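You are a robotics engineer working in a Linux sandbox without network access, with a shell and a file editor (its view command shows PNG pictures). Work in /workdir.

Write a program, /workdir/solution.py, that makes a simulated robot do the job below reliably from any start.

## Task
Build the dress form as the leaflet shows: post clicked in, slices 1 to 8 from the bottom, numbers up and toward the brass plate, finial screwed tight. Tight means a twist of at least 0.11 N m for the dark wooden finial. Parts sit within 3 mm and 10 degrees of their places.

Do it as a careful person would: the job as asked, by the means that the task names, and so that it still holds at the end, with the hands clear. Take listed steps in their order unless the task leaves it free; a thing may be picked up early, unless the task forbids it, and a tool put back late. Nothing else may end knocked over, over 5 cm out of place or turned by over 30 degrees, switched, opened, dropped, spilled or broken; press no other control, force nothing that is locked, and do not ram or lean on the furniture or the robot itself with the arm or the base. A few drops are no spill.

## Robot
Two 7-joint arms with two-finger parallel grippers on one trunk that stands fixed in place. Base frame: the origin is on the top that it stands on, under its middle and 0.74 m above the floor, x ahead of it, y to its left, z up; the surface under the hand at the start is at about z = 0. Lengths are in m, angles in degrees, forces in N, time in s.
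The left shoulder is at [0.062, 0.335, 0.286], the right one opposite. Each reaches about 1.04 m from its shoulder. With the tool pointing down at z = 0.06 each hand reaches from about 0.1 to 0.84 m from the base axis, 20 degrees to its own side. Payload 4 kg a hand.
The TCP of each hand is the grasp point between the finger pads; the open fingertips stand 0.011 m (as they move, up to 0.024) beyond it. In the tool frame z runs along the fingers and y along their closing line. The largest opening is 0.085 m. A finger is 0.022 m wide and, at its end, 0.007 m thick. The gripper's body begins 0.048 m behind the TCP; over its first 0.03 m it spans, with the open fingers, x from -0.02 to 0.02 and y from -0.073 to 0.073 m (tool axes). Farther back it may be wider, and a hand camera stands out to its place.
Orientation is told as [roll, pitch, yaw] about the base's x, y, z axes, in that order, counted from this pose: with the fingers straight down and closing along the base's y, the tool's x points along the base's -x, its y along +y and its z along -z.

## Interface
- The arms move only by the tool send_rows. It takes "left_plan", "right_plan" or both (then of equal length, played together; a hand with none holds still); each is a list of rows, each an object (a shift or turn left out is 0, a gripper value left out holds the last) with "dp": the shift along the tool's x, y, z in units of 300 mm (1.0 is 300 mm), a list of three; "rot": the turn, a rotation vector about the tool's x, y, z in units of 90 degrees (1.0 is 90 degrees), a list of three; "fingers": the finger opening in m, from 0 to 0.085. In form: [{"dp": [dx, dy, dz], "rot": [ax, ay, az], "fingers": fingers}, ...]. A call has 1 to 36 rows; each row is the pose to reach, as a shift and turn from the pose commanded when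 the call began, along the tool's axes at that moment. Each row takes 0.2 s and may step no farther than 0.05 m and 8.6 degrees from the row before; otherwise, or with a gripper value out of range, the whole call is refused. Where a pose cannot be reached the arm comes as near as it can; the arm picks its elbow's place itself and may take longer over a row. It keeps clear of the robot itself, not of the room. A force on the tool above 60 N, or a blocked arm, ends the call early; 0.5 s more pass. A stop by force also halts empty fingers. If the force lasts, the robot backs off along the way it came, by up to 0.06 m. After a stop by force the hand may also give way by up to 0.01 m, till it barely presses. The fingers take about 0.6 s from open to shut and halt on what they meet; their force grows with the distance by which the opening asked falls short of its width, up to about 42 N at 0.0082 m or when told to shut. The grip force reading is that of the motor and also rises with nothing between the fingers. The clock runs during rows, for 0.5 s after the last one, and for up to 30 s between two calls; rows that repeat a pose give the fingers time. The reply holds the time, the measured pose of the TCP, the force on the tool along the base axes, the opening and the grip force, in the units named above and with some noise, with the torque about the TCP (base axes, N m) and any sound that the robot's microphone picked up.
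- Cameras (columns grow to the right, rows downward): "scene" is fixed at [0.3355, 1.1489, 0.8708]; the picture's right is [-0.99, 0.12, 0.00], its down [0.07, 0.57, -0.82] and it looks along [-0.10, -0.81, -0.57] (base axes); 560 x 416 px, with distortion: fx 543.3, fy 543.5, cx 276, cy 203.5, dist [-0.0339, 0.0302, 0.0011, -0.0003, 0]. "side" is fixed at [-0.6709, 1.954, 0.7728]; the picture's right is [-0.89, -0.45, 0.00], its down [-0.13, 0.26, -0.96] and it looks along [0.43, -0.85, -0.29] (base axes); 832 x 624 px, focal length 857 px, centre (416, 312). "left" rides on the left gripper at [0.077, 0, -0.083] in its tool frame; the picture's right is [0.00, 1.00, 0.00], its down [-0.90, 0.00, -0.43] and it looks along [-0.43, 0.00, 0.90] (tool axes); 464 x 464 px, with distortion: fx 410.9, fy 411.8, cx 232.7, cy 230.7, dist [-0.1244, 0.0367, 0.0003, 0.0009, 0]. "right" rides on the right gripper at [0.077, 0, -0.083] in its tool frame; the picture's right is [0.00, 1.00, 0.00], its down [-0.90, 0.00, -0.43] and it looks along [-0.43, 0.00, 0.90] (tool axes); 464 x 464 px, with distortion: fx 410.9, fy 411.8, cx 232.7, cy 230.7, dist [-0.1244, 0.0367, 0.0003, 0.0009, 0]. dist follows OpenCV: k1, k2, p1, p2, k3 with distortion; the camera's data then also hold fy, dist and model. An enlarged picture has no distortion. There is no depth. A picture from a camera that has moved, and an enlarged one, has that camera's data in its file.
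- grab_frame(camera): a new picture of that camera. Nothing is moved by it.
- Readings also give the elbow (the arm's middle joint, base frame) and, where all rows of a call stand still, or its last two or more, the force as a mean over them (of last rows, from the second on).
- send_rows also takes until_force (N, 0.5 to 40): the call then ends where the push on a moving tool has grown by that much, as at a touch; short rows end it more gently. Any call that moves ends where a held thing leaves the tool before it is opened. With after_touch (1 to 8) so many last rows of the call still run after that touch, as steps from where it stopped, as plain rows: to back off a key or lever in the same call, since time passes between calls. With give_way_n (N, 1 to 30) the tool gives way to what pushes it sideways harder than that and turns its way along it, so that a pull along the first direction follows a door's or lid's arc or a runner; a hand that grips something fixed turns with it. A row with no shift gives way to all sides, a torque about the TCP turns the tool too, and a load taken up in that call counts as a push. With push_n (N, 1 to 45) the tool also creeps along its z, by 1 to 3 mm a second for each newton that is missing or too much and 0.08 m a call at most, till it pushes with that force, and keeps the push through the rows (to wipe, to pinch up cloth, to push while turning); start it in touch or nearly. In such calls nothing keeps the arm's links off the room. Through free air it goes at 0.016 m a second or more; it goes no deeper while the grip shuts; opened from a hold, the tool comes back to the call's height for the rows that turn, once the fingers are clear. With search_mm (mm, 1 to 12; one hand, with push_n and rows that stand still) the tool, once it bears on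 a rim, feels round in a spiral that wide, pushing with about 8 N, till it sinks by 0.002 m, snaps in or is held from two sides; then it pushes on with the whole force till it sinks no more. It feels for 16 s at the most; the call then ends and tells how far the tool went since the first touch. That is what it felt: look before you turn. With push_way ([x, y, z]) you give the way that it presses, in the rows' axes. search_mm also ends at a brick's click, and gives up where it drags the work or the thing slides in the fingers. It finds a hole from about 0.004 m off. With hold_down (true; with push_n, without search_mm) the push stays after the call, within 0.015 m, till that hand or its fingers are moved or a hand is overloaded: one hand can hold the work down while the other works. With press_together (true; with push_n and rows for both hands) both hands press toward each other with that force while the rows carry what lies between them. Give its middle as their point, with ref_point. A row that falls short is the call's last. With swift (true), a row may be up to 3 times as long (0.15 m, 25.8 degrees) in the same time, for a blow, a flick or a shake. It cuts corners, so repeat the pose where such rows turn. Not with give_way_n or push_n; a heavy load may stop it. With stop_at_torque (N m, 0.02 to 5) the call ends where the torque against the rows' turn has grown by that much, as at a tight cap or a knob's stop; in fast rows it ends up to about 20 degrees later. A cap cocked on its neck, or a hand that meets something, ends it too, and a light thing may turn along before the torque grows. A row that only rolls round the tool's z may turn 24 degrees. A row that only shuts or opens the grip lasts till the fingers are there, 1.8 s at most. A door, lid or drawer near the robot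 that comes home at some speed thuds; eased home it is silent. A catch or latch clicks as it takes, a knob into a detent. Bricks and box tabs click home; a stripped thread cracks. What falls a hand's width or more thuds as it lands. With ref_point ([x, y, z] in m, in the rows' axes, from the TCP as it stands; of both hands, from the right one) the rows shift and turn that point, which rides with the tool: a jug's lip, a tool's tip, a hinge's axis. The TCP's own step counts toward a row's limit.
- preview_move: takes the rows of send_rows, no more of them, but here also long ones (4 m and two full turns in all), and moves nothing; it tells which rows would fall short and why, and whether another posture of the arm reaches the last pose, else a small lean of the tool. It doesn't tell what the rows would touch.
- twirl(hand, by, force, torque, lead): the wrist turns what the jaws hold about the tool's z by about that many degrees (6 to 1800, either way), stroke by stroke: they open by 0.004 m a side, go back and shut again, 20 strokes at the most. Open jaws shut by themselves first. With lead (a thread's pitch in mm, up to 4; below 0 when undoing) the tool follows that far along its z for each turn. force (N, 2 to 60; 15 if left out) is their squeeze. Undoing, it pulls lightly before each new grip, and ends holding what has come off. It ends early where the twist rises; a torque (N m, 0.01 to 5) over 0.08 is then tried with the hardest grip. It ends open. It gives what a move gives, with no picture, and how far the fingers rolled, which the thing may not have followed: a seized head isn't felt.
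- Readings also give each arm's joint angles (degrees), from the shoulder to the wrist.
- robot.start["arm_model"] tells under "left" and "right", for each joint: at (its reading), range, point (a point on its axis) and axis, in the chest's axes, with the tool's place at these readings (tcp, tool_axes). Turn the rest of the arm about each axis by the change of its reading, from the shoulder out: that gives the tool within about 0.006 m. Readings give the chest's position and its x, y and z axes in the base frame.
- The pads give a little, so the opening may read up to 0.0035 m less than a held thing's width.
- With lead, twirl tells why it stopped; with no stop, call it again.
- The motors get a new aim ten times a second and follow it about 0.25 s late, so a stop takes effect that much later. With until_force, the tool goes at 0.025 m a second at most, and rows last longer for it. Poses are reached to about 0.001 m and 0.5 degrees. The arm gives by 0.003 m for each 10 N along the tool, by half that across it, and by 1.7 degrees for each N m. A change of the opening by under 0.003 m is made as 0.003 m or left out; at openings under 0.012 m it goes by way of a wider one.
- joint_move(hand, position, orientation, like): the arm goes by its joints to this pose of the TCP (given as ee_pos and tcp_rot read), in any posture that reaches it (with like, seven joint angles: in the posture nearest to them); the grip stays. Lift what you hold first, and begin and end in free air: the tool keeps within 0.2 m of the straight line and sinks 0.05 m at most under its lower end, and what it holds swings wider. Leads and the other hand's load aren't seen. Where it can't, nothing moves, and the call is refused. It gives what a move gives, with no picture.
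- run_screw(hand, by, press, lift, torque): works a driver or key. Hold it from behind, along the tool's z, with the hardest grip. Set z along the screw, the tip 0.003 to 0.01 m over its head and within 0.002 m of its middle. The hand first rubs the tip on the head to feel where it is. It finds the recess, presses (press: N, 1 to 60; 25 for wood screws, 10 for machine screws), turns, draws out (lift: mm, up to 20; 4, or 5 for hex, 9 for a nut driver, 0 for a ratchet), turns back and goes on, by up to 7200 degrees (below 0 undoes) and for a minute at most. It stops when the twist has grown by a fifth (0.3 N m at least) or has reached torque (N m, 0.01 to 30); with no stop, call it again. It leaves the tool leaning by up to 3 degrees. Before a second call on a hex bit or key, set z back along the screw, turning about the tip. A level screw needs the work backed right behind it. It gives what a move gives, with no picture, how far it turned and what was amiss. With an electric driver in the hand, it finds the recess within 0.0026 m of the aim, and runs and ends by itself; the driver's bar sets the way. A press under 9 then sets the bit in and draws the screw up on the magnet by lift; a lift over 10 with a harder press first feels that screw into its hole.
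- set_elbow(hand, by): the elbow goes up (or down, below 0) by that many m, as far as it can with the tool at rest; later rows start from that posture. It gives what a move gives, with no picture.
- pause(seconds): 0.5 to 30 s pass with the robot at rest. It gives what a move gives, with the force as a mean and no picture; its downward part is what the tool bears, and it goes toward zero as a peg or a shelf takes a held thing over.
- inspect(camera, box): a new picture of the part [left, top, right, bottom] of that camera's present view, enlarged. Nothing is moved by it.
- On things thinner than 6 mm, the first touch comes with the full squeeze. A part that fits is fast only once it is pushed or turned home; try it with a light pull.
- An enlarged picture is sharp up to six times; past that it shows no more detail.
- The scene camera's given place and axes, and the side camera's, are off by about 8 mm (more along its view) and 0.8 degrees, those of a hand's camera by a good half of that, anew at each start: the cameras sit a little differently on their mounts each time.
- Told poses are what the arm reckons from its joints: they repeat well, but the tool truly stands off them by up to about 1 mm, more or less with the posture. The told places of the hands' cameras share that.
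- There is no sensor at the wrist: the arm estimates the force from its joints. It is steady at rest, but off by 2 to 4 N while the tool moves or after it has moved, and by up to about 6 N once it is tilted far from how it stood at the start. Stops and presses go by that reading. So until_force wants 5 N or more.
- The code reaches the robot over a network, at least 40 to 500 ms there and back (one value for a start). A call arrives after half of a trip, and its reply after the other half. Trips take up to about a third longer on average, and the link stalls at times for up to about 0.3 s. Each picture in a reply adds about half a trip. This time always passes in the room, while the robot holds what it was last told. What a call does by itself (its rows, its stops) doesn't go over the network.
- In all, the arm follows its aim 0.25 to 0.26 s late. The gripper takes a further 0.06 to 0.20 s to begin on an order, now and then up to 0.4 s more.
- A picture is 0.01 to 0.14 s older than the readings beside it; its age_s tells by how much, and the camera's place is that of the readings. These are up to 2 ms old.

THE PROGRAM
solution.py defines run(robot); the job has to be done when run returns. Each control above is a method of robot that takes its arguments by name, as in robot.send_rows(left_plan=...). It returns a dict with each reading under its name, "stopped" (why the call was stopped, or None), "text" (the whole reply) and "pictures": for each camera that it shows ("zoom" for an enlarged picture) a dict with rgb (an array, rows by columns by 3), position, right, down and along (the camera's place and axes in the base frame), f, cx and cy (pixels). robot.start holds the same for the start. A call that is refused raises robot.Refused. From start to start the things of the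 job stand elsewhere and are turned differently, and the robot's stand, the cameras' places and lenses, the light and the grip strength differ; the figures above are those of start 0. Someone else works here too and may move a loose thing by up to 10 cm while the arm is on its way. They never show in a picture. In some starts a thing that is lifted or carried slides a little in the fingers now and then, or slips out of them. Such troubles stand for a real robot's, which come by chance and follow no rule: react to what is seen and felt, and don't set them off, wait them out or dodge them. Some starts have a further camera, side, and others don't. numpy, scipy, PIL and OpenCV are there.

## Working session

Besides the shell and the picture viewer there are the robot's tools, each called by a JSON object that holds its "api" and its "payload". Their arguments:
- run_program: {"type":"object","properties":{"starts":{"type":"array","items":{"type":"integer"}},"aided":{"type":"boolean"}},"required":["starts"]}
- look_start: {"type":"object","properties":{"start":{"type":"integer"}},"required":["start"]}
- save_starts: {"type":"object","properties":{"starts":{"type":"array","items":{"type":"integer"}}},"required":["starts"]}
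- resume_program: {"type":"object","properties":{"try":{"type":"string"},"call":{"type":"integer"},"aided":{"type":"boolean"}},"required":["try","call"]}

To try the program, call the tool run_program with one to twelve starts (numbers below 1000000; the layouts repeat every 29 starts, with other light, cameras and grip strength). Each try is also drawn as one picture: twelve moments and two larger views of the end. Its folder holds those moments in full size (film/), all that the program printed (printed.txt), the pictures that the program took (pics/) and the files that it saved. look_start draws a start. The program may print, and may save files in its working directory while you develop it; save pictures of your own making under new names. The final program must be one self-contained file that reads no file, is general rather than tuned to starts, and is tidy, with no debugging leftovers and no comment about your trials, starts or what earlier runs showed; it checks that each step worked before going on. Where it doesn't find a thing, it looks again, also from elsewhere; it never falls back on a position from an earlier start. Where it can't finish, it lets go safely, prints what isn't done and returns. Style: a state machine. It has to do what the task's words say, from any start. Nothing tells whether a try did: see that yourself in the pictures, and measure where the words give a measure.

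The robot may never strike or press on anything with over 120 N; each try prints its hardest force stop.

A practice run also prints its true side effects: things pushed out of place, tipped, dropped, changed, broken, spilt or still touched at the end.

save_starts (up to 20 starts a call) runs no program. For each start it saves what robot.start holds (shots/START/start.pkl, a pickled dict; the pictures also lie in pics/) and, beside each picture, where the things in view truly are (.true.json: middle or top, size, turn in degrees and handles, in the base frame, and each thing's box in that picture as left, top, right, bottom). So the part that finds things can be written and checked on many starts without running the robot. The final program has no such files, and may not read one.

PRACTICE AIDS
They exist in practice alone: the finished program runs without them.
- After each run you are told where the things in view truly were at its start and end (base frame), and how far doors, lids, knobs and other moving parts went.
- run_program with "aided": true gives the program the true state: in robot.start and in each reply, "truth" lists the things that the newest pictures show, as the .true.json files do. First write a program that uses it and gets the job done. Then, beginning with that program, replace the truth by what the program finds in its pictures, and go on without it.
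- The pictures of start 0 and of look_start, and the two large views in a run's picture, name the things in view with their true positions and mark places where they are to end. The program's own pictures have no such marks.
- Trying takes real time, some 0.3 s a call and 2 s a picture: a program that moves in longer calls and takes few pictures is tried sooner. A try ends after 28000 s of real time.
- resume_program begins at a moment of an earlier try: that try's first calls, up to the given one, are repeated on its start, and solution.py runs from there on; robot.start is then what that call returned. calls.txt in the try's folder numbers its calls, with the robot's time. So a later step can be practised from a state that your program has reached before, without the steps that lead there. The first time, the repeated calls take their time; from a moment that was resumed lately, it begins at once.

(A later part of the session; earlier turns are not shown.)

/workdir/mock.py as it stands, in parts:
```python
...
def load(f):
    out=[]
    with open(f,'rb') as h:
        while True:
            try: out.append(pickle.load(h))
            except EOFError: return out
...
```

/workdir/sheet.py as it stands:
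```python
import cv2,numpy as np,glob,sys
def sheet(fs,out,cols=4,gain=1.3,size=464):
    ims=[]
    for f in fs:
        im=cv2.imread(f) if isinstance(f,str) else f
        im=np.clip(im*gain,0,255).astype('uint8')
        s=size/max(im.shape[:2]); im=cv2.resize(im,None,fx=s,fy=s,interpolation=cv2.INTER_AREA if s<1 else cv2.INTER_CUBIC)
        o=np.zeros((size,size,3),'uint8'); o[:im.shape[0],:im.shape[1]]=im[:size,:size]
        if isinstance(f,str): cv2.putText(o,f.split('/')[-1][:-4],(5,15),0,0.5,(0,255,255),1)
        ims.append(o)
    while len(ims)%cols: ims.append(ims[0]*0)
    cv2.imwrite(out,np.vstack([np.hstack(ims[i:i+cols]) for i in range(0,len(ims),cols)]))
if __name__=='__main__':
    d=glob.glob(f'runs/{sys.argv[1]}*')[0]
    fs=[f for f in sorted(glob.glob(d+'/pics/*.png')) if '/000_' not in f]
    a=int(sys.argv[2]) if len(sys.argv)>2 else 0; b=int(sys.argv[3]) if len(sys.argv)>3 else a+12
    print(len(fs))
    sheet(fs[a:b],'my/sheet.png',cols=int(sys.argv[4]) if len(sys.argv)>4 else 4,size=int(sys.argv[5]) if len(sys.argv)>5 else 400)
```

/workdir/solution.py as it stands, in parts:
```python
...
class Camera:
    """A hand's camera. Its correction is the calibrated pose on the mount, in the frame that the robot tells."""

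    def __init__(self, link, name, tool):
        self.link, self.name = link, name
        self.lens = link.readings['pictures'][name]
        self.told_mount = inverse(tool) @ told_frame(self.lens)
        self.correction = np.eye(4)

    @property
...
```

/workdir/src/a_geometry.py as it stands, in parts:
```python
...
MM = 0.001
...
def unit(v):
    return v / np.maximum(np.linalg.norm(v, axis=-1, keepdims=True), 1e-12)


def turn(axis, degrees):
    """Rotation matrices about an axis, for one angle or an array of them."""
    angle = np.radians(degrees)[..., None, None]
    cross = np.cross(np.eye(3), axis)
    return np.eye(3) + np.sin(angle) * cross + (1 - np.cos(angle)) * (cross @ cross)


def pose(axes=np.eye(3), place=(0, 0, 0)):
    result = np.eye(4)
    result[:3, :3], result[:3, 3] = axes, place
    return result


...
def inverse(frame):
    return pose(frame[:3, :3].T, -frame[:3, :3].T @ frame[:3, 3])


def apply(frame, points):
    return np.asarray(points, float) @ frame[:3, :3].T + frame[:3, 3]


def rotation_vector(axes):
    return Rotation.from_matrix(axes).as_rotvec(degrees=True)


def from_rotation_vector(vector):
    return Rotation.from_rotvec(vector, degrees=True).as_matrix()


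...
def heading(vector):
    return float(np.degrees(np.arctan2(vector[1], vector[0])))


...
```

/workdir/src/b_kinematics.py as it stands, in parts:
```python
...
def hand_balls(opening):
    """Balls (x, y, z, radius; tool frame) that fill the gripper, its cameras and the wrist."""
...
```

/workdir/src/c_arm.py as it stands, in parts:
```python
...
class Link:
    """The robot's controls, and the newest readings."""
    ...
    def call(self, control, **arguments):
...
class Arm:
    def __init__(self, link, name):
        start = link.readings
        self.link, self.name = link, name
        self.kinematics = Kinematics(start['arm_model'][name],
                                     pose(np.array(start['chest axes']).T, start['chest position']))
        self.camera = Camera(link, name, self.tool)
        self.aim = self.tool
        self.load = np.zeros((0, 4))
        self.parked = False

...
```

View /workdir/my/sheet.png

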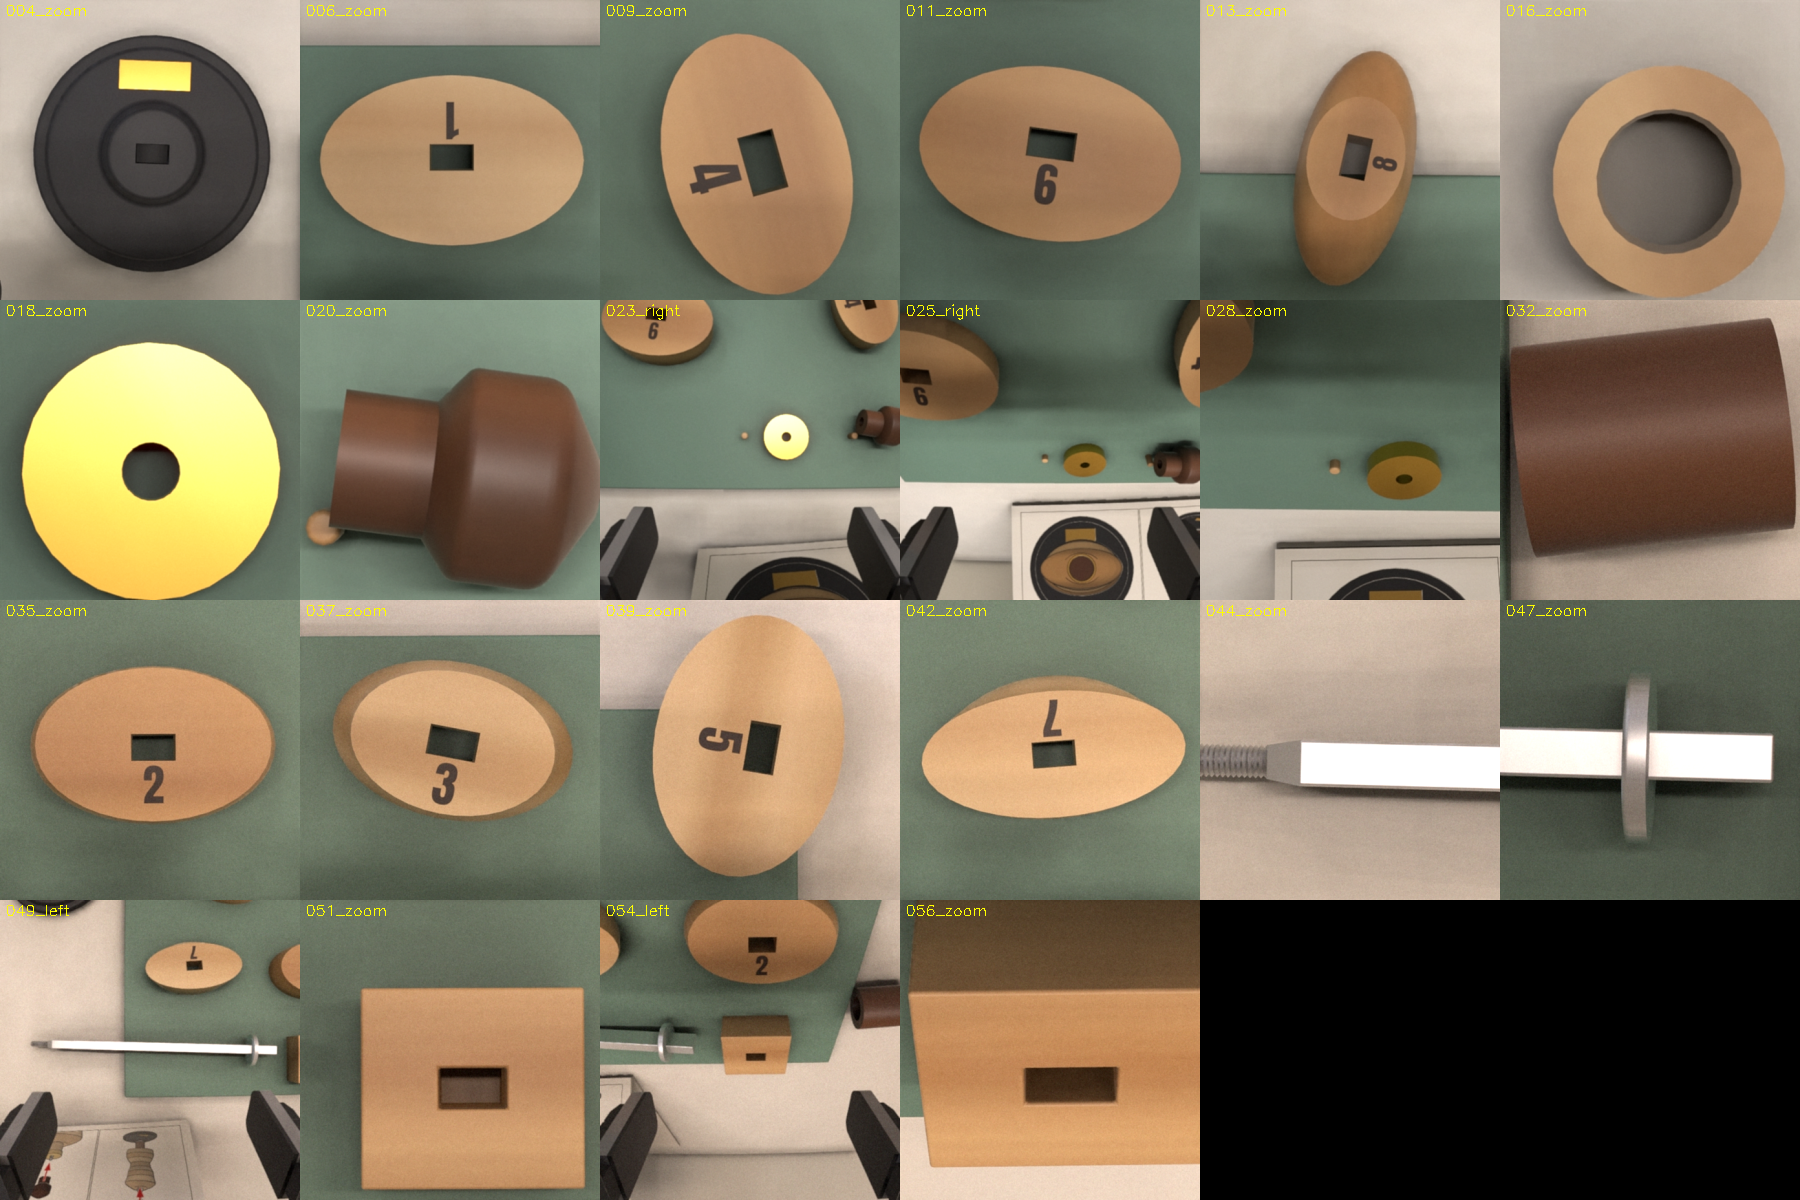

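```bash
cd /workdir && cat > src/d_camera.py <<'EOF'


# --------------------------------------------------------------------------------------------------------------
# Cameras and pictures
# --------------------------------------------------------------------------------------------------------------

def told_frame(data):
    axes = np.column_stack([data['right'], data['down'], data['along']])
    return pose(Rotation.from_matrix(axes).as_matrix(), data['position'])


class Camera:
    """A hand's camera. Its correction is the calibrated pose on the mount, in the frame that the robot tells."""

    def __init__(self, arm):
        self.arm, self.lens = arm, arm.link.readings['pictures'][arm.name]
        self.told_mount = inverse(arm.tool) @ told_frame(self.lens)
        self.correction = np.eye(4)
        self.white = np.ones(3)

    @property
    def mount(self):
        return self.told_mount @ self.correction

    def viewpoint(self, point, distance, axes):
        """The tool pose with these axes from which the camera has the point in the middle of its picture."""
        return pose(axes, point - axes @ apply(self.mount, (0, 0, distance)))

    def shoot(self, point=None, radius=None):
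        """A picture without distortion: of the whole view, or enlarged about a point."""
        size = self.lens['rgb'].shape[0]
        box = np.array([0, 0, size, size])
        if point is not None:
            local = apply(inverse(self.arm.tool @ self.mount), point)
            slope = local[:2] / max(local[2], 0.01)
            middle = self.lens['f'] * slope * (1 + self.lens['dist'][0] * min(slope @ slope, 0.6))
            half = np.clip(self.lens['f'] * radius / max(local[2], 0.01), 36, size / 2)
            middle = np.clip(middle + (self.lens['cx'], self.lens['cy']), half, size - half)
            box = np.concatenate([middle - half, middle + half])
        reply = self.arm.link.call('inspect', camera=self.arm.name, box=[int(round(edge)) for edge in box])
        return Picture(reply['pictures']['zoom'], self, self.arm.opening)


class Picture:
    def __init__(self, data, camera, opening):
        self.camera, self.told = camera, told_frame(data)
        self.tool = self.told @ inverse(camera.told_mount)
        self.focal, self.centre = data['f'], np.array([data['cx'], data['cy']])
        self.rgb = cv2.GaussianBlur(np.asarray(data['rgb'], np.float32), (0, 0), 0.9)
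        self.jitter = np.eye(4)
        self.open_view = np.zeros(self.rgb.shape[:2], np.uint8)
        self.open_view[3:-3, 3:-3] = 1
        balls = hand_balls(opening)
        centres, depths = self.project(apply(self.tool, balls[:, :3]))
        for centre, depth, radius in zip(centres, depths, balls[:, 3]):
            if depth > 2 * radius:
                cv2.circle(self.open_view, np.int32(centre), int(self.focal * (radius + 2 * MM) / depth), 0, -1)

    @property
    def frame(self):
        return self.told @ self.camera.correction @ self.jitter

    def project(self, points):
        """Pixels and depths of points."""
        local = apply(inverse(self.frame), points)
        return self.centre + self.focal * local[..., :2] / np.maximum(local[..., 2:], 0.005), local[..., 2]

    def rays(self, pixels):
        slope = (np.asarray(pixels, float) - self.centre) / self.focal
        return unit(np.concatenate([slope, np.ones_like(slope[..., :1])], axis=-1) @ self.frame[:3, :3].T)

    def on_level(self, pixels, height):
        """Where the rays through the pixels come down to that height."""
        rays, eye = self.rays(pixels), self.frame[:3, 3]
        return eye + rays * ((eye[2] - height) / np.maximum(-rays[..., 2], 0.05))[..., None]

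    def shows(self, points):
        return sample(self.open_view, self.project(points)[0]) > 0

    def colours(self):
        """Masks of what looks like pale wood, dark wood, brass, the boards' green and the foot's black."""
        red, green, blue = np.moveaxis(np.log((self.rgb + 2) / self.camera.white), 2, 0)
        rosy, yellow, light = red - green, green - blue, np.exp(green)
        warm = (rosy + yellow > 0.34) & (rosy > 0.02)
        brass = (yellow > 0.62) & (yellow > 2.1 * rosy) & (rosy > -0.1)
        dark = warm & (rosy > 1.25 * yellow)
        masks = {'pale': warm & ~dark & ~brass, 'dark': dark, 'brass': brass, 'warm': warm | brass,
                 'green': rosy < -0.12, 'black': (light < 0.42) & (np.abs(rosy) < 0.12) & (np.abs(yellow) < 0.25)}
        return {name: mask & (self.open_view > 0) for name, mask in masks.items()}


def sample(image, pixels):
    """An image's values at pixels given in an array of any shape."""
    flat = np.clip(pixels, -9999, 9999).astype(np.float32).reshape(-1, 2)
    rows = np.resize(flat, (len(flat) // 512 + 1, 512, 2))
    values = cv2.remap(image, rows, None, cv2.INTER_LINEAR)
    return values.reshape(-1, *image.shape[2:])[:len(flat)].reshape(*pixels.shape[:-1], *image.shape[2:])
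EOF
cat > src/e_shapes.py <<'EOF'


# --------------------------------------------------------------------------------------------------------------
# The shapes of the parts. A part's frame has its origin in the middle of its underside, z up along the post and
# x along the slot; the brass plate and the numbers lie toward -y. The rings of a shape are given in millimetres.
# --------------------------------------------------------------------------------------------------------------

AROUND = np.radians(np.arange(0, 360, 9))
CIRCLE = np.column_stack([np.cos(AROUND), np.sin(AROUND)])
SQUARE = CIRCLE / np.abs(CIRCLE).max(axis=1, keepdims=True)


def oval(z, length, width=None, forward=0.0, outline=CIRCLE):
    points = outline * (length / 2, (length if width is None else width) / 2) - (0, forward)
    return np.column_stack([points, np.full(len(points), z)]) * MM


def oblong(z, length, width, forward=0.0):
    return oval(z, length, width, forward, SQUARE)


class Shape:
    """Surfaces, each drawn through a list of rings that runs up its outside, and the edges that they may show."""

    def __init__(self, *surfaces):
        self.rings = np.array(surfaces[0])
        quads, edges = [], []
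        for rings in map(np.array, surfaces):
            rings = np.concatenate([rings, rings[:1]])
            ahead = np.roll(rings, -1, axis=1)
            corners = np.stack([rings[:-1], ahead[:-1], ahead[1:], rings[1:]], axis=2)
            normals = unit(np.cross(corners[:, :, 2] - corners[:, :, 0], corners[:, :, 3] - corners[:, :, 1]))
            quads.append(np.concatenate([corners, normals[:, :, None]], axis=2).reshape(-1, 5, 3))
            edges += [np.stack([rings[:-1], ahead[:-1], normals, np.roll(normals, 1, axis=0)], axis=2),
                      np.stack([rings[:-1], rings[1:], normals, np.roll(normals, 1, axis=1)], axis=2)]
        quads = np.concatenate(quads)
        self.quads, self.normals = quads[:, :4], quads[:, 4]
        start, end, left, right = np.concatenate([e.reshape(-1, 4, 3) for e in edges]).transpose(1, 0, 2)
        length, bend = np.linalg.norm(end - start, axis=1), (left * right).sum(axis=1)
        real = (bend < 0.9999) & (length > 0) & left.any(axis=1) & right.any(axis=1)
        counts = np.ceil(length / (4 * MM)).astype(int) * real
        index = np.repeat(np.arange(len(counts)), counts)
        share = np.concatenate([(np.arange(count) + 0.5) / count for count in counts])[:, None]
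        self.points, self.tangents = start[index] + share * (end - start)[index], unit(end - start)[index]
        self.sides, self.sharp = np.stack([left[index], right[index]]), bend[index] < 0.8
        self.spans = length[index] / counts[index]
        low, high = self.rings.min(axis=(0, 1)), self.rings.max(axis=(0, 1))
        self.middle, self.half, self.height = (low + high) / 2, (high - low) / 2, high[2]

    def edges(self, eye):
        """The indices of the edge points that face an eye given in the part's frame, and which are on an outline."""
        facing = (self.sides * (eye - self.points)).sum(axis=2) > 0
        outline = facing[0] != facing[1]
        index = np.flatnonzero(outline | (facing[0] & self.sharp))
        return index, outline[index]

    def hides(self, eye, points):
        """Which of the points the shape hides from the eye, all in the part's frame."""
        front = ((eye - self.quads[:, 0]) * self.normals).sum(axis=1) > 1e-6
        corners, normals, sights = self.quads[front] - eye, self.normals[front], points - eye
        walls = np.cross(corners, np.roll(corners, -1, axis=1))
        within = (sights @ walls.reshape(-1, 3).T).reshape(len(points), -1, 4).max(axis=2) <= 0
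        behind = sights @ normals.T < (corners[:, 0] * normals).sum(axis=1) - 0.15 * MM
        return (within & behind).any(axis=1)


def tube(height, outer, bore):
    return Shape([oval(0, bore), oval(0, outer), oval(height, outer), oval(height, bore)])


SLICE_HEIGHT = 18
SLOT = (15, 9)
BODY_CUTS = [(80, 52, 0), (90, 58, 0), (80, 52, 0), (66, 46, 0), (66, 46, 0), (78, 56, 2), (82, 54, 3), (92, 44, 0), (44, 36, 0)]
SLICES = [Shape([oblong(0, *SLOT), oval(0, *below), oval(SLICE_HEIGHT, *above), oblong(SLICE_HEIGHT, *SLOT)])
          for below, above in zip(BODY_CUTS, BODY_CUTS[1:])]
EOF
cat > src/f_fitting.py <<'EOF'


# --------------------------------------------------------------------------------------------------------------
# Fitting shapes to the edges in pictures
# --------------------------------------------------------------------------------------------------------------

EDGE_NOISE = 0.35 * MM
FREE = (0.03, 0.03, 0.03, 30, 30, 30)
LEVEL = (0.03, 0.03, 0.0002, 0.05, 0.05, 30)
JITTER = (0.0005, 0.0005, 0.0005, 0.04, 0.04, 0.04)
MOUNT = (0.006, 0.006, 0.006, 0.6, 0.6, 0.6)


@dataclass(eq=False)
class Body:
    """A shape at a pose. Its play tells how far a fit may shift it along, and turn it about, its own axes."""
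    shape: Shape
    pose: np.ndarray
    play: tuple = FREE
    match: float = 0.0

    @property
    def middle(self):
        return apply(self.pose, self.shape.middle)


def visible_edges(picture, body, others=()):
    """Edge points (body frame) that the picture should show, with their pixels, normals in the picture and weights."""
    eye, shape = picture.frame[:3, 3], body.shape
    index, outline = shape.edges(apply(inverse(body.pose), eye))
    points = apply(body.pose, shape.points[index])
    seen = picture.shows(points)
    for cover in (body, *others):
        back = inverse(cover.pose)
        seen[seen] = ~cover.shape.hides(apply(back, eye), apply(back, points[seen]))
    index, outline = index[seen], outline[seen]
    pixels, depths = picture.project(points[seen])
    run = picture.project(apply(body.pose, shape.points[index] + MM * shape.tangents[index]))[0] - pixels
    length = np.linalg.norm(run, axis=1) * depths / picture.focal * shape.spans[index] / MM ** 2
    return index, np.minimum(length, 4) * np.where(outline, 1, 0.6)


def find_edges(picture, body, index, reach):
    """For each edge point: its pixel, its normal, the offset (pixels) of the likeliest edge, and how clear that is."""
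    points = body.shape.points[index]
    pixels, depths = picture.project(apply(body.pose, points))
    run = unit(picture.project(apply(body.pose, points + MM * body.shape.tangents[index]))[0] - pixels)
    normals = run[:, ::-1] * (1, -1)
    width = max(reach * picture.focal / depths.mean(), 1.5)
    stride = max(width / 10, 1)
    offsets = stride * np.arange(-int(2 * width / stride) - 3, int(2 * width / stride) + 4)
    lines = pixels[:, None] + offsets[:, None] * normals[:, None]
    profile = sum(sample(picture.rgb, lines + side * run[:, None]) for side in (-2, 0, 2)) / 3
    step, mean = profile[:, 2:] - profile[:, :-2], (profile[:, 2:] + profile[:, :-2]) / 2 + 12
    shade = (step * unit(mean)).sum(axis=2, keepdims=True)
    slope = np.hypot(shade[..., 0], 3 * np.linalg.norm(step - shade * unit(mean), axis=2))
    contrast = (slope / np.linalg.norm(mean, axis=2))[:, 1:-1]
    before, here, after = slope[:, :-2], slope[:, 1:-1], slope[:, 2:]
    peak = (here >= before) & (here > after) & (sample(picture.open_view, lines[:, 2:-2]) > 0)
    spots = offsets[2:-2] + stride * peak * (after - before) / np.maximum(4 * here - 2 * before - 2 * after, 1e-6)
    merit = peak * contrast ** 2 / (contrast ** 2 + 0.06 ** 2) * np.exp(-0.5 * (spots / width) ** 2)
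    rows, best = np.arange(len(pixels)), merit.argmax(axis=1)
    return pixels, normals, spots[rows, best], merit[rows, best]


def nudged(frame, change):
    return frame @ pose(from_rotation_vector(change[3:]), change[:3])


def fit(bodies, pictures, reaches=(4, 3, 2, 1.4, 1, 0.7, 0.5, 0.4), covers=(), calibrate=False):
    """Move the bodies till their edges lie on those in the pictures; the reaches (mm) narrow the search step by step.
    Each picture may sit a little off its told place. Sets each body's match: the share of its edges that were found."""
    unknowns = [(body, 'pose', body.play) for body in bodies]
    unknowns += [(picture, 'jitter', JITTER) for picture in pictures]
    unknowns += [(camera, 'correction', MOUNT) for camera in {p.camera for p in pictures} if calibrate]
    columns = {id(owner): slice(6 * i, 6 * i + 6) for i, (owner, _, _) in enumerate(unknowns)}
    stiffness = 1 / np.concatenate([play for _, _, play in unknowns]) ** 2
    total = np.zeros(len(stiffness))
    for reach in np.array(reaches) * MM:
        rows, misses, merits, found = [], [], [], np.zeros((len(bodies), 2))
        for picture, (i, body) in itertools.product(pictures, enumerate(bodies)):
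            index, weights = visible_edges(picture, body, [b for b in (*bodies, *covers) if b is not body])
            if len(index) < 4:
                continue
            pixels, normals, offsets, merit = find_edges(picture, body, index, reach)
            relative = inverse(picture.frame) @ body.pose
            local = apply(relative, body.shape.points[index])
            pull = np.column_stack([normals, -(normals * local[:, :2]).sum(axis=1) / local[:, 2]])
            body_pull = pull @ relative[:3, :3]
            row = np.zeros((len(index), len(total)))
            row[:, columns[id(body)]] = np.hstack([body_pull, np.radians(np.cross(body.shape.points[index], body_pull))])
            for owner in (picture, picture.camera) if calibrate else (picture,):
                row[:, columns[id(owner)]] = -np.hstack([pull, np.radians(np.cross(local, pull))])
            rows.append(row)
            misses.append(offsets * local[:, 2] / picture.focal)
            merits.append(merit * weights)
            found[i] += merits[-1].sum(), weights.sum()
        for body, (hit, expected) in zip(bodies, found):
            body.match = hit / (expected + 5)
        if not rows:
            break
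        rows, misses, merits = np.vstack(rows), np.concatenate(misses), np.concatenate(merits)
        change = np.zeros(len(total))
        for _ in range(4):
            trust = merits / (1 + ((misses - rows @ change) / (0.5 * reach)) ** 2) / max(EDGE_NOISE, reach) ** 2
            change = np.linalg.solve((rows.T * trust) @ rows + np.diag(stiffness),
                                     rows.T @ (trust * misses) - stiffness * total)
        total += change
        for owner, name, _ in unknowns:
            setattr(owner, name, nudged(getattr(owner, name), change[columns[id(owner)]]))
    for picture in pictures:
        picture.jitter = np.eye(4)
EOF
sed -i 's/self.camera = Camera(link, name, self.tool)/self.camera = Camera(self)/' src/c_arm.py
cat > lab.py <<'EOF'
"""Offline helpers: load the sources and logged pictures."""
import glob, types, pickle, mock, cv2, numpy as np
exec(compile(''.join(open(f).read() for f in sorted(glob.glob('/workdir/src/[a-z]_*.py'))),'src_all','exec'))
np.set_printoptions(precision=4, suppress=True, linewidth=200)
from sheet import sheet
def logged(path):
    L=mock.load(path+'/log.pkl'); start=L[0][2]
    link=Link(types.SimpleNamespace(start=start)); arms={h:Arm(link,h) for h in('left','right')}
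    out=[]; tag=None
    for i,(n,k,r) in enumerate(L):
        if n=='note': tag=r[0]
        elif n=='inspect':
            a=arms[k['camera']]; p=Picture(r['pictures']['zoom'],a.camera,a.opening); p.tag=tag; p.raw=np.asarray(r['pictures']['zoom']['rgb']); p.n=len(out); out.append(p)
        elif 'left_ee_pos' in r: link.readings=r
    return start,arms,out
def draw(p,bodies,gain=1.3,scale=2):
    im=np.clip(getattr(p,'raw',p.rgb)[...,::-1]*gain,0,255).astype('uint8'); im=cv2.resize(im,None,fx=scale,fy=scale,interpolation=cv2.INTER_CUBIC)
    for b in bodies:
        idx,w=visible_edges(p,b,[o for o in bodies if o is not b])
        if len(idx)==0: continue
        px,nm,off,m=find_edges(p,b,idx,0.4*MM)
        for q,mm in zip(px,m): cv2.circle(im,np.int32(np.round((q+0.5)*scale-0.5)),2,(0,255,0) if mm>0.4 else (0,0,255),-1)
    return im
EOF
cat > t1.py <<'EOF'
from lab import *
def foot(R=116,h1=6,R2=106,h2=12,B1=50,B2=42,sl=15,sw=9,pl=36,pw=14,py=40,ph=12.6):
    return Shape([oblong(0,sl,sw),oval(0,R),oval(h1,R),oval(h2,R2),oval(h2,B1),oval(28,B2),oblong(28,sl,sw)],
      [oblong(h2,0,0,py),oblong(h2,pl,pw,py),oblong(ph,pl,pw,py),oblong(ph,0,0,py)])
start,arms,P=logged('runs/008_start17')
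t=[t for t in start['truth'] if 'foot' in t['name']][0]; print(t)
F=[p for p in P if p.tag=='foot']
b=Body(foot(),pose(turn(Z,t['yaw']),t['centre'][:2]+[0]),LEVEL)
import time; t0=time.time()
fit([b],F,(6,5,4,3,2,1.4,1,1,0.7,0.5,0.4),calibrate=True); print(time.time()-t0,b.match,b.pose)
for a in arms.values(): print(a.camera.correction[:3,3]*1000,rotation_vector(a.camera.correction[:3,:3]))
sheet([draw(p,[b],2) for p in F[:3]+F[-3:]],'my/sheet.png',3,1,600)
EOF
python3 t1.py
```

```text
{'name': 'dress form foot', 'centre': [0.325, -0.028, 0.014], 'size': [0.116, 0.116, 0.028], 'yaw': -85.0, 'tilt': 0, 'foot_top_z': [0.0, 0.028]}
0.6843936443328857 0.5720953412059613 [[ 0.0551  0.9985 -0.0001  0.3255]
 [-0.9985  0.0551  0.0009 -0.0281]
 [ 0.0009  0.      1.      0.    ]
 [ 0.      0.      0.      1.    ]]
[-2.6896 -1.1216 11.1423] [-0.1458  0.2833 -0.0042]
[-1.8616  2.2015 -2.0559] [-0.1598  0.1572  0.5668]
```

View /workdir/my/sheet.png

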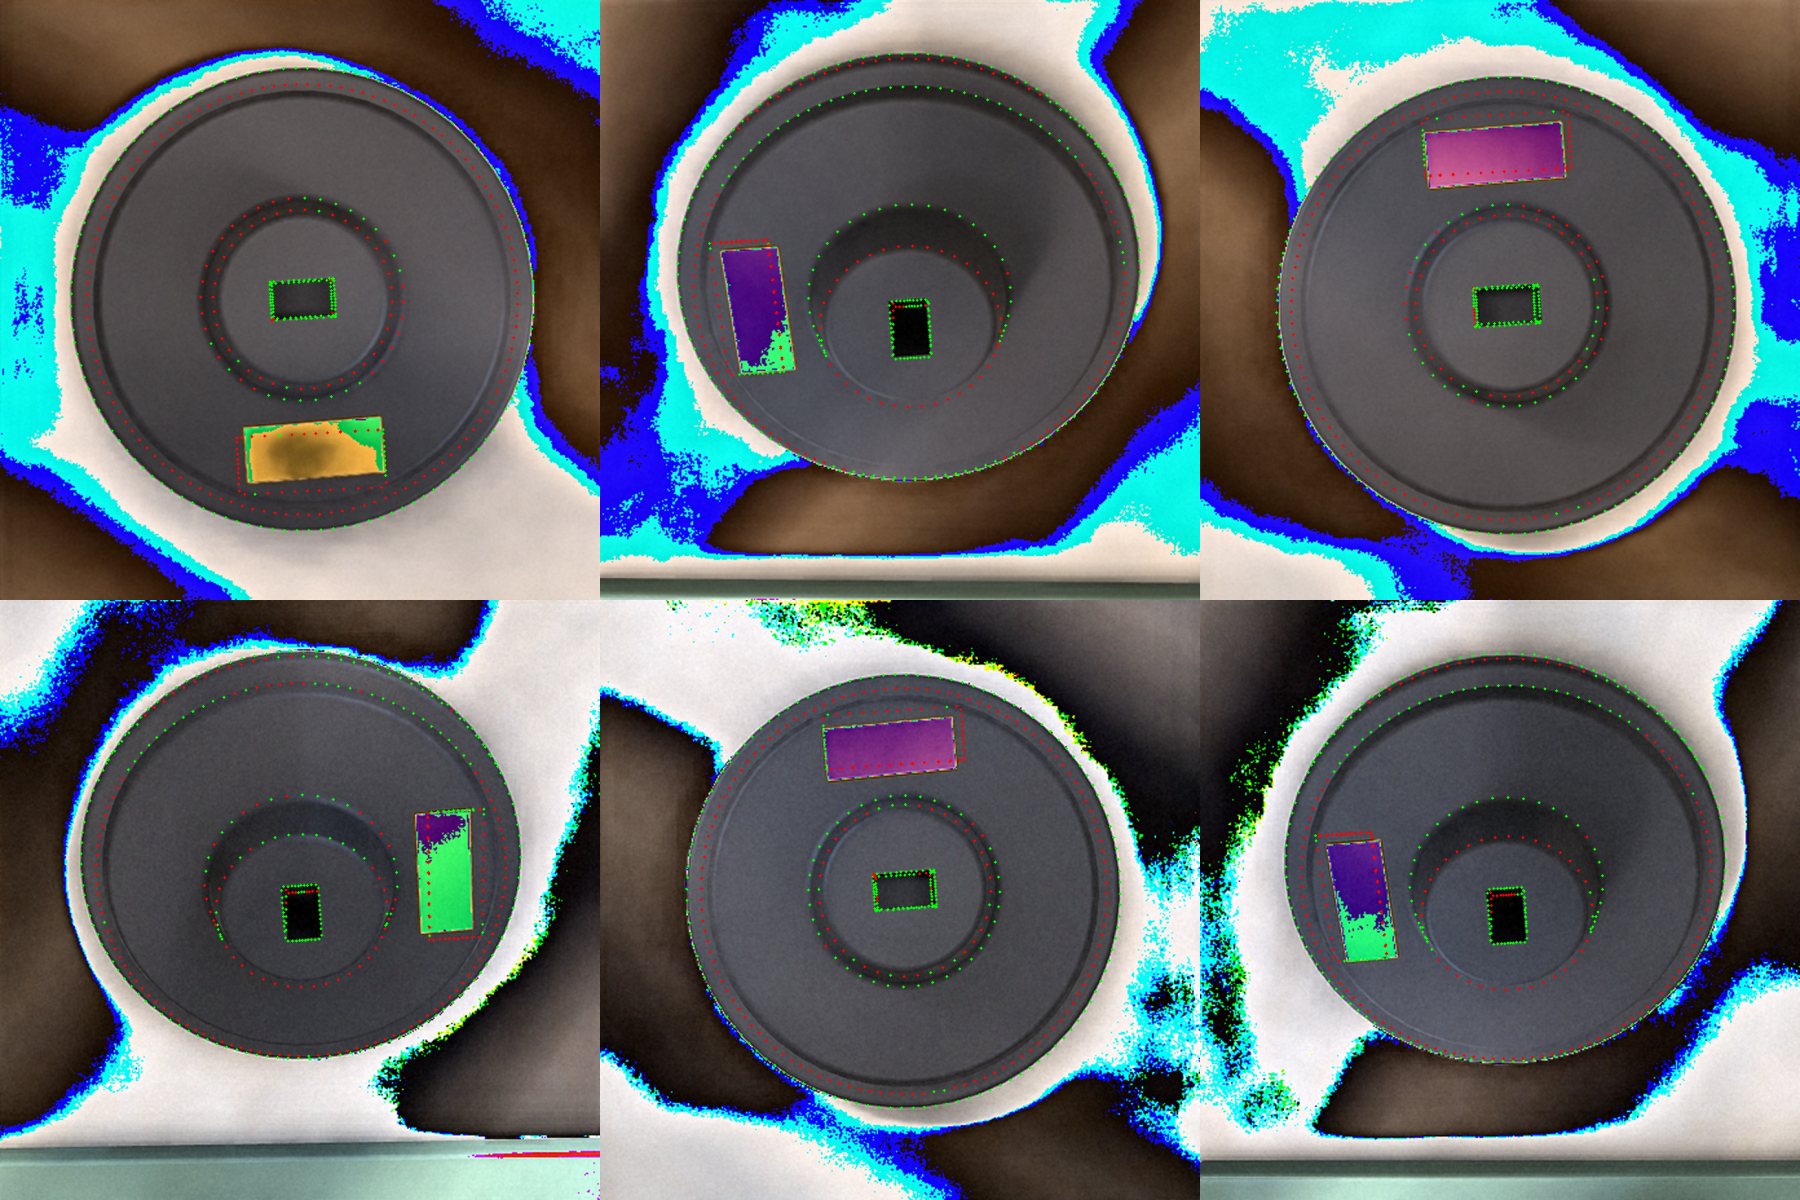

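```bash
cd /workdir && sed -i 's/\[...,::-1\]\*gain,0,255/[...,::-1]*float(gain),0,255/' lab.py && cat >> lab.py <<'EOF'
def tune(make,par,groups,reaches,calibrate=False,sigma=3.0,fixed=()):
    """groups: list of (body,[pictures]); joint Gauss-Newton on shape parameters, poses marginalised."""
    names=[n for n in par if n not in fixed]; par=dict(par)
    for reach in reaches:
        S=make(**par); D=[(make(**{**par,n:par[n]-1e-4}),) for n in names]
        D=[(d[0].points-S.points)/-1e-4 if len(d[0].points)==len(S.points) else None for d in D]
        if any(d is None for d in D):
            par={k:(v if k in fixed else v+np.random.uniform(-.01,.01)) for k,v in par.items()}; continue
        H=np.eye(len(names))/sigma**2; g=np.zeros(len(names))
        for body,pics in groups:
            body.shape=S; fit([body],pics,(max(reach,1),reach,reach),calibrate=calibrate)
            cams=list({p.camera for p in pics}) if calibrate else []
            N=6*(1+len(pics)+len(cams)); st=1/np.concatenate([body.play]+[JITTER]*len(pics)+[MOUNT]*len(cams))**2
            R=[];E=[];M=[]
            for j,p in enumerate(pics):
                idx,w=visible_edges(p,body)
                if len(idx)<4: continue
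                px,nm,off,m=find_edges(p,body,idx,reach*MM*1.3)
                rel=inverse(p.frame)@body.pose; loc=apply(rel,S.points[idx])
                pull=np.column_stack([nm,-(nm*loc[:,:2]).sum(1)/loc[:,2]]); bp=pull@rel[:3,:3]
                row=np.zeros((len(idx),N+len(names)))
                row[:,:6]=np.hstack([bp,np.radians(np.cross(S.points[idx],bp))])
                cj=-np.hstack([pull,np.radians(np.cross(loc,pull))]); row[:,6+6*j:12+6*j]=cj
                if calibrate: c=6*(1+len(pics)+cams.index(p.camera)); row[:,c:c+6]=cj
                for k,d in enumerate(D): row[:,N+k]=(d[idx]*bp).sum(1)
                R.append(row);E.append(off*loc[:,2]/p.focal);M.append(m*w)
            R=np.vstack(R);E=np.concatenate(E);M=np.concatenate(M)
            tr=M/(1+(E/(reach*MM))**2)/EDGE_NOISE**2
            A=(R.T*tr)@R; b=R.T@(tr*E); A[:N,:N]+=np.diag(st)
            K=np.linalg.solve(A[:N,:N],np.column_stack([A[:N,N:],b[:N]]))
            H+=A[N:,N:]-A[N:,:N]@K[:,:-1]; g+=b[N:]-A[N:,:N]@K[:,-1]
        step=np.linalg.solve(H,g); sd=np.sqrt(np.diag(np.linalg.inv(H)))
        for n,s in zip(names,step): par[n]+=s
    print(' '.join(f'{n}={par[n]:.2f}({s:.2f})' for n,s in zip(names,sd)),'match',np.round([b.match for b,_ in groups],2))
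    return par
EOF
cat > t1.py <<'EOF'
from lab import *
def foot(R,h1,R1,R2,h2,B1,B2,H,sl,sw,pl,pw,py,ph,fl):
    return Shape([oval(0,0),oval(0,R),oval(h1,R),oval(h1,R1),oval(h2,R2),oval(h2,B1),oval(H,B2),oblong(H,sl,sw),oblong(fl,sl,sw),oval(fl,0)],
      [oblong(ph-0.01,0,0,py),oblong(ph,pl,pw,py),oblong(ph,0,0,py)])
par=dict(R=116,h1=5,R1=105,R2=101,h2=11,B1=50,B2=40.5,H=28,sl=15,sw=9,pl=34,pw=14,py=38,ph=12,fl=8)
G=[];A={}
for st in (1,3,8,9,16,17):
    start,arms,P=logged(f'runs/008_start{st}')
    t=[t for t in start['truth'] if 'foot' in t['name']][0]
    F=[p for p in P if p.tag=='foot']
    pl=[p.on_level(np.argwhere(p.colours()['brass'])[:,::-1].mean(0),0.012) for p in F]
    b=Body(foot(**par),pose(turn(Z,heading(np.mean(pl,0)-t['centre'])+90),t['centre'][:2]+[0]),LEVEL)
    fit([b],F,(6,5,4,3,2,1.4,1,1,0.7,0.5,0.4),calibrate=True); G.append((b,F)); A[st]=arms
par=tune(foot,par,G,(1,1,.7,.7,.5,.5,.4,.4),True,fixed=('R',))
for (b,F),(st,arms) in zip(G,A.items()):
    print(st,b.pose[:3,3],heading(b.pose[:3,0]))
    for a in arms.values(): print('   ',a.camera.correction[:3,3]*1000,rotation_vector(a.camera.correction[:3,:3]))
    for p in F:
        c=Body(b.shape,b.pose.copy()); fit([c],[p],(1,.7,.5,.4,.4)); print('      ',p.camera.arm.name[0],(inverse(p.frame)[:3,:3]@(apply(c.pose,(0,0,.028))-apply(b.pose,(0,0,.028)))*1000).round(2),rotation_vector(b.pose[:3,:3].T@c.pose[:3,:3]).round(2),end='')
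    print()
pickle.dump({st:{h:a.camera.correction for h,a in arms.items()} for st,arms in A.items()},open('my/cal.pkl','wb'))
sheet([draw(p,[b],1.7) for p in F[:2]],'my/sheet.png',2,1,900)
EOF
python3 t1.py
```

```text
/workdir/t1.py:11: RuntimeWarning: Mean of empty slice.
  pl=[p.on_level(np.argwhere(p.colours()['brass'])[:,::-1].mean(0),0.012) for p in F]
numpy/_core/_methods.py:136: RuntimeWarning: invalid value encountered in divide
  ret = um.true_divide(
Traceback (most recent call last):
  File "/workdir/t1.py", line 13, in <module>
    fit([b],F,(6,5,4,3,2,1.4,1,1,0.7,0.5,0.4),calibrate=True); G.append((b,F)); A[st]=arms
    ~~~^^^^^^^^^^^^^^^^^^^^^^^^^^^^^^^^^^^^^^^^^^^^^^^^^^^^^^
  File "src_all", line 686, in fit
  File "src_all", line 639, in visible_edges
  File "src_all", line 591, in hides
ValueError: cannot reshape array of size 0 into shape (0,newaxis,4)
```

View /workdir/my/sheet.png

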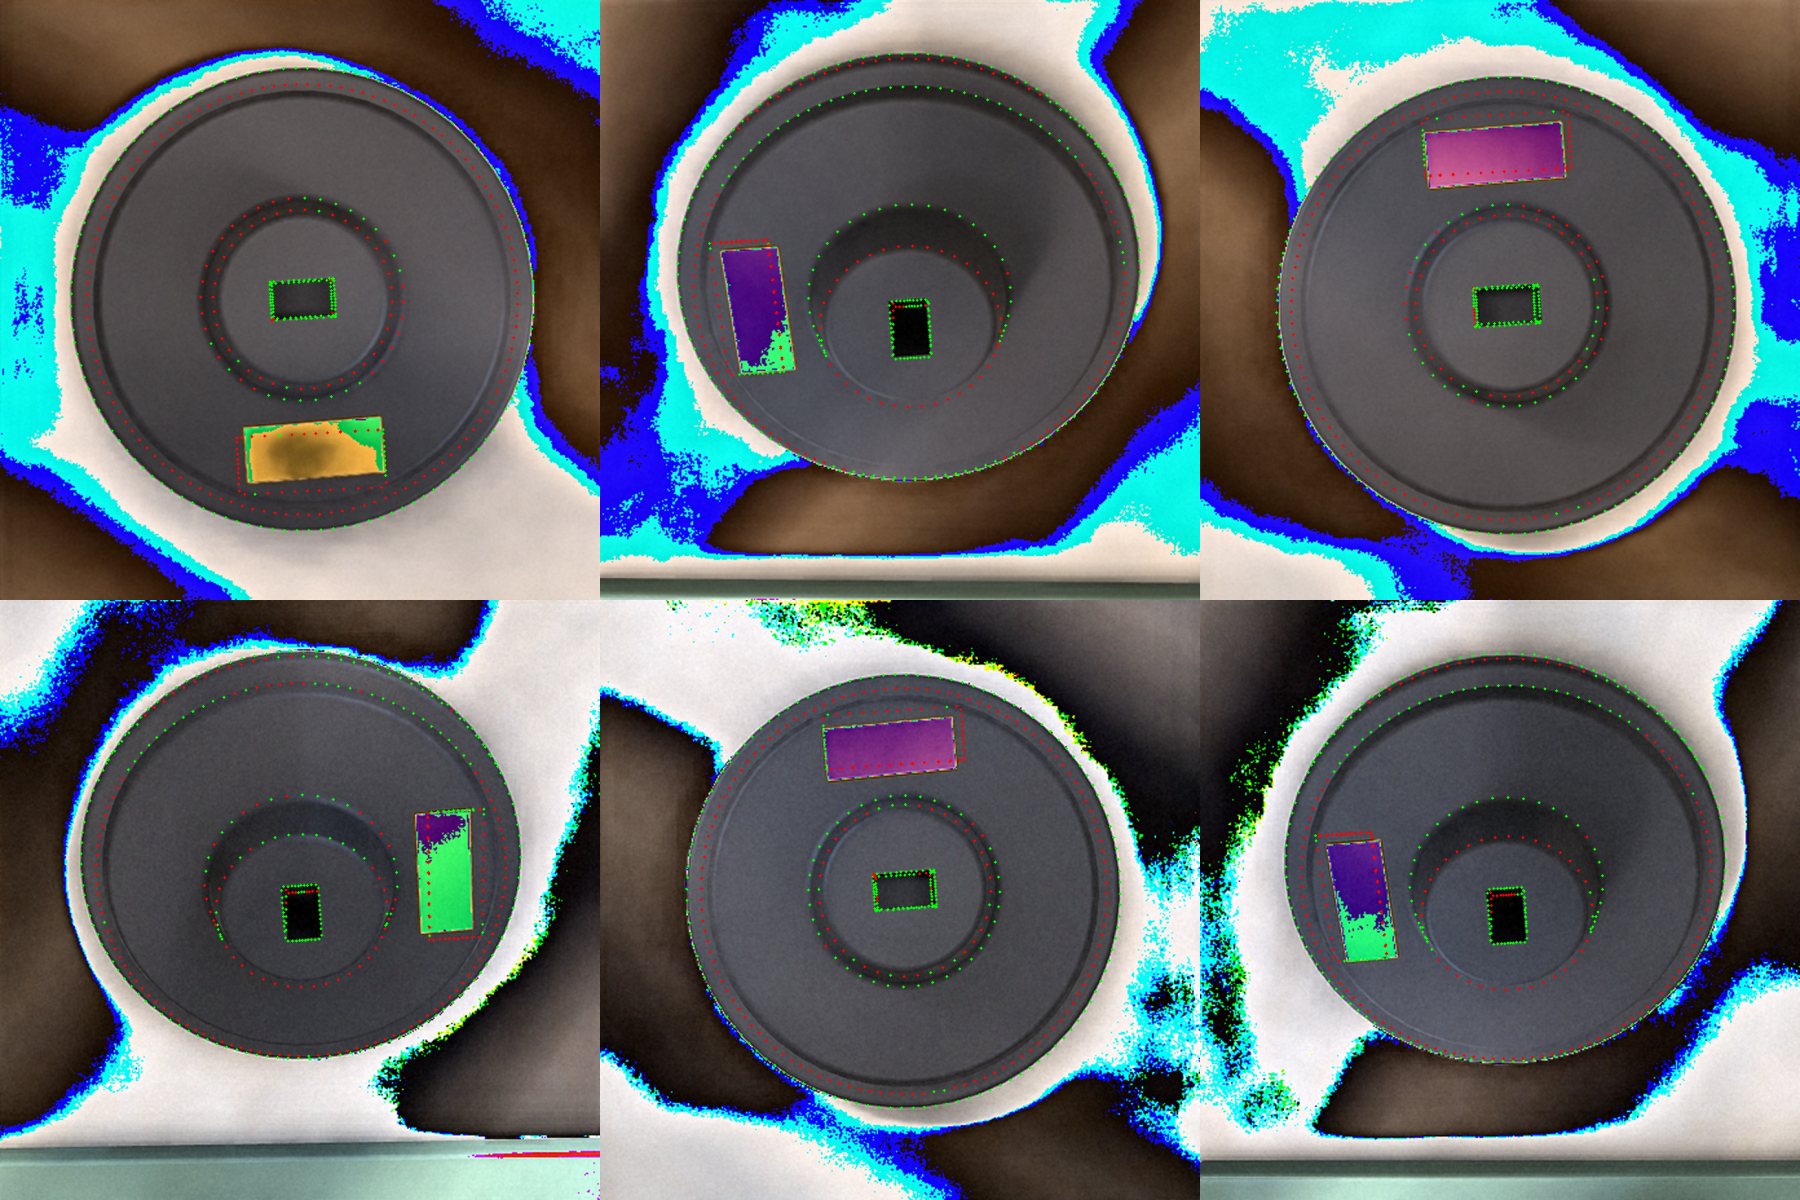

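```bash
cd /workdir && sed -i "s/reshape(len(points), -1, 4)/reshape(len(points), len(corners), 4)/" src/e_shapes.py && python3 - <<'EOF'
s=open('t1.py').read()
s=s.replace("pl=[p.on_level(np.argwhere(p.colours()['brass'])[:,::-1].mean(0),0.012) for p in F]","pl=[p.on_level(np.argwhere(p.colours()['brass'])[:,::-1].mean(0),0.012) for p in F if p.colours()['brass'].sum()>500]")
open('t1.py','w').write(s)
EOF
time python3 t1.py
```

```text
h1=2.59(0.08) R1=104.32(0.02) R2=99.40(0.02) h2=7.38(0.08) B1=50.75(0.02) B2=38.54(0.02) H=23.69(0.09) sl=14.80(0.04) sw=8.80(0.03) pl=33.62(0.03) pw=13.61(0.02) py=36.88(0.01) ph=10.22(0.09) fl=2.61(0.16) match [0.79 0.76 0.73 0.78 0.67 0.77]
1 [ 0.3287 -0.0301  0.0019] -99.91699141302462
    [  2.8672   2.5437 -10.0248] [-0.0486  0.1085  0.2576]
    [-1.853  -0.7673  5.3902] [-0.0476  0.2145  0.1598]
       l [0.38 0.35 0.03] [0.22 0.07 0.04]       l [-0.18  0.83  0.11] [-0.02 -0.58  0.03]       l [-0.3  -0.37  0.02] [-0.22 -0.01 -0.01]       l [-0.18 -0.68  0.07] [ 0.04 -0.89  0.02]       l [0.3  0.09 0.2 ] [-0.01  0.27  0.14]       r [-0.71 -0.09 -0.21] [ 0.06 -0.01 -0.02]       r [-0.24  0.89  0.42] [-0.07  0.43  0.1 ]       r [-0.18 -0.33 -0.18] [-0.07 -0.02 -0.03]       r [ 0.19 -0.54  0.57] [-0.08  0.47  0.02]       r [ 0.8   0.15 -0.24] [ 0.18 -0.02 -0.62]
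3 [ 0.3147 -0.2208  0.0015] -90.28768126835884
    [-1.6521 -1.6904 -4.2631] [ 0.0513 -0.1438 -0.1418]
    [-3.5631 -4.199  -4.0962] [ 0.1307  0.1987 -0.0026]
       l [ 0.18  0.34 -0.11] [ 0.37 -0.1   0.11]       l [-0.73  0.52  0.23] [-0.05 -0.59  0.05]       l [-0.36 -0.36 -0.08] [-0.13 -0.07  0.04]       l [ 0.79 -0.78  0.11] [-0.05 -0.87 -0.13]       l [0.17 0.41 0.32] [0.04 0.29 0.12]       r [-1.6  -1.14  2.07] [-0.65 -1.46 -0.28]       r [-0.31  0.78 -0.21] [-0.02  0.33  0.15]       r [-0.02  0.33 -0.24] [-0.25  0.1  -0.13]       r [ 0.73 -0.27 -0.32] [-0.03  0.59 -0.02]       r [ 0.23 -0.09 -0.7 ] [ 0.03 -0.37 -0.15]
8 [0.2786 0.067  0.001 ] 177.4881949757849
    [-4.5766  2.4103 -4.9995] [0.0012 0.2601 0.2209]
    [ 0.8387 -0.7282  5.4103] [ 0.34   -0.0169  0.015 ]
       l [ 0.18 -0.73 -0.05] [0.05 0.35 0.05]       l [0.04 0.59 0.33] [ 0.27 -0.02 -0.01]       l [-0.12 -0.33 -0.08] [ 0.08 -0.4   0.04]       l [-0.05  0.46  0.19] [-0.37 -0.02 -0.  ]       r [-0.16 -0.46 -0.14] [ 0.03  0.42 -0.01]       r [0.27 0.43 0.41] [-0.41 -0.01  0.03]       r [-0.02 -0.35  0.07] [ 0.04 -0.4  -0.02]       r [-0.09  0.45  0.01] [ 0.2  -0.01  0.03]
9 [ 0.2908 -0.2134  0.001 ] -87.653451734827
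    [-3.6059 -2.9812  8.5354] [0.364  0.3493 0.4344]
    [-3.1348  2.2139  5.4545] [ 0.6453  0.4578 -0.0622]
       l [-0.2  -0.29 -0.04] [0.3  0.02 0.06]       l [-0.14  0.35 -0.22] [-0.09 -0.59  0.02]       l [ 0.31 -0.09  0.21] [-0.24  0.09  0.04]       l [ 0.2  -0.48 -0.07] [-0.02 -0.32 -0.38]       l [-0.18  0.3   0.59] [0.03 0.41 0.09]       r [-0.18 -0.18  0.55] [-0.    0.26  0.03]       r [-0.1  -0.32 -0.25] [-0.22  0.06 -0.1 ]       r [ 0.26 -0.22  0.28] [0.01 0.66 0.  ]       r [-0.03  0.77 -0.12] [ 0.01 -0.5  -0.13]
16 [ 0.3532 -0.132   0.0013] 145.1763313216456
    [-0.659   0.3239 -5.051 ] [ 0.1949  0.2737 -0.192 ]
    [-3.651  -5.3124 -5.2033] [-0.8647 -0.2775 -0.3301]
       l [ 0.73  0.25 -0.11] [-0.39  0.13  0.02]       l [-0.3   1.29  0.27] [ 0.02 -0.05  0.04]       l [-0.91 -0.22 -0.04] [-0.26 -0.32  0.01]       l [-0.23 -1.19  0.05] [0.31 0.1  0.12]       l [ 0.62 -0.1   0.19] [-0.62 -0.34 -0.2 ]       r [ 0.44 -0.23 -0.58] [-2.16 -3.17 -0.53]       r [0.07 0.54 0.44] [0.11 0.48 0.51]       r [ 0.31  0.42 -0.44] [-1.11  0.28 -0.08]       r [ 0.33 -0.79 -0.4 ] [-0.43  0.02 -0.34]       r [ 0.39 -0.43 -1.61] [-0.    0.31  0.57]
17 [ 0.3255 -0.0281  0.0008] -85.55063129306562
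    [-2.2689 -0.1901 13.7706] [0.1259 0.199  0.035 ]
    [-1.4126  3.4792  0.5485] [0.1657 0.066  0.6624]
       l [-0.14 -0.51 -0.01] [ 0.29  0.09 -0.01]       l [-0.25  0.3   0.11] [-0.04 -0.21 -0.14]       l [ 0.45 -0.27 -0.08] [-0.32  0.14 -0.04]       l [-0.08  0.51  0.17] [0.   0.25 0.08]       r [ 0.42 -0.83  0.02] [ 0.28  0.04 -0.03]       r [ 0.14  0.34 -0.04] [0.04 0.18 0.07]       r [-0.23 -0.23  0.18] [-0.3   0.11 -0.04]       r [-0.31  0.64  0.05] [-0.05 -0.4  -0.03]
real	0m26.983s
user	0m51.978s
sys	0m0.494s
```

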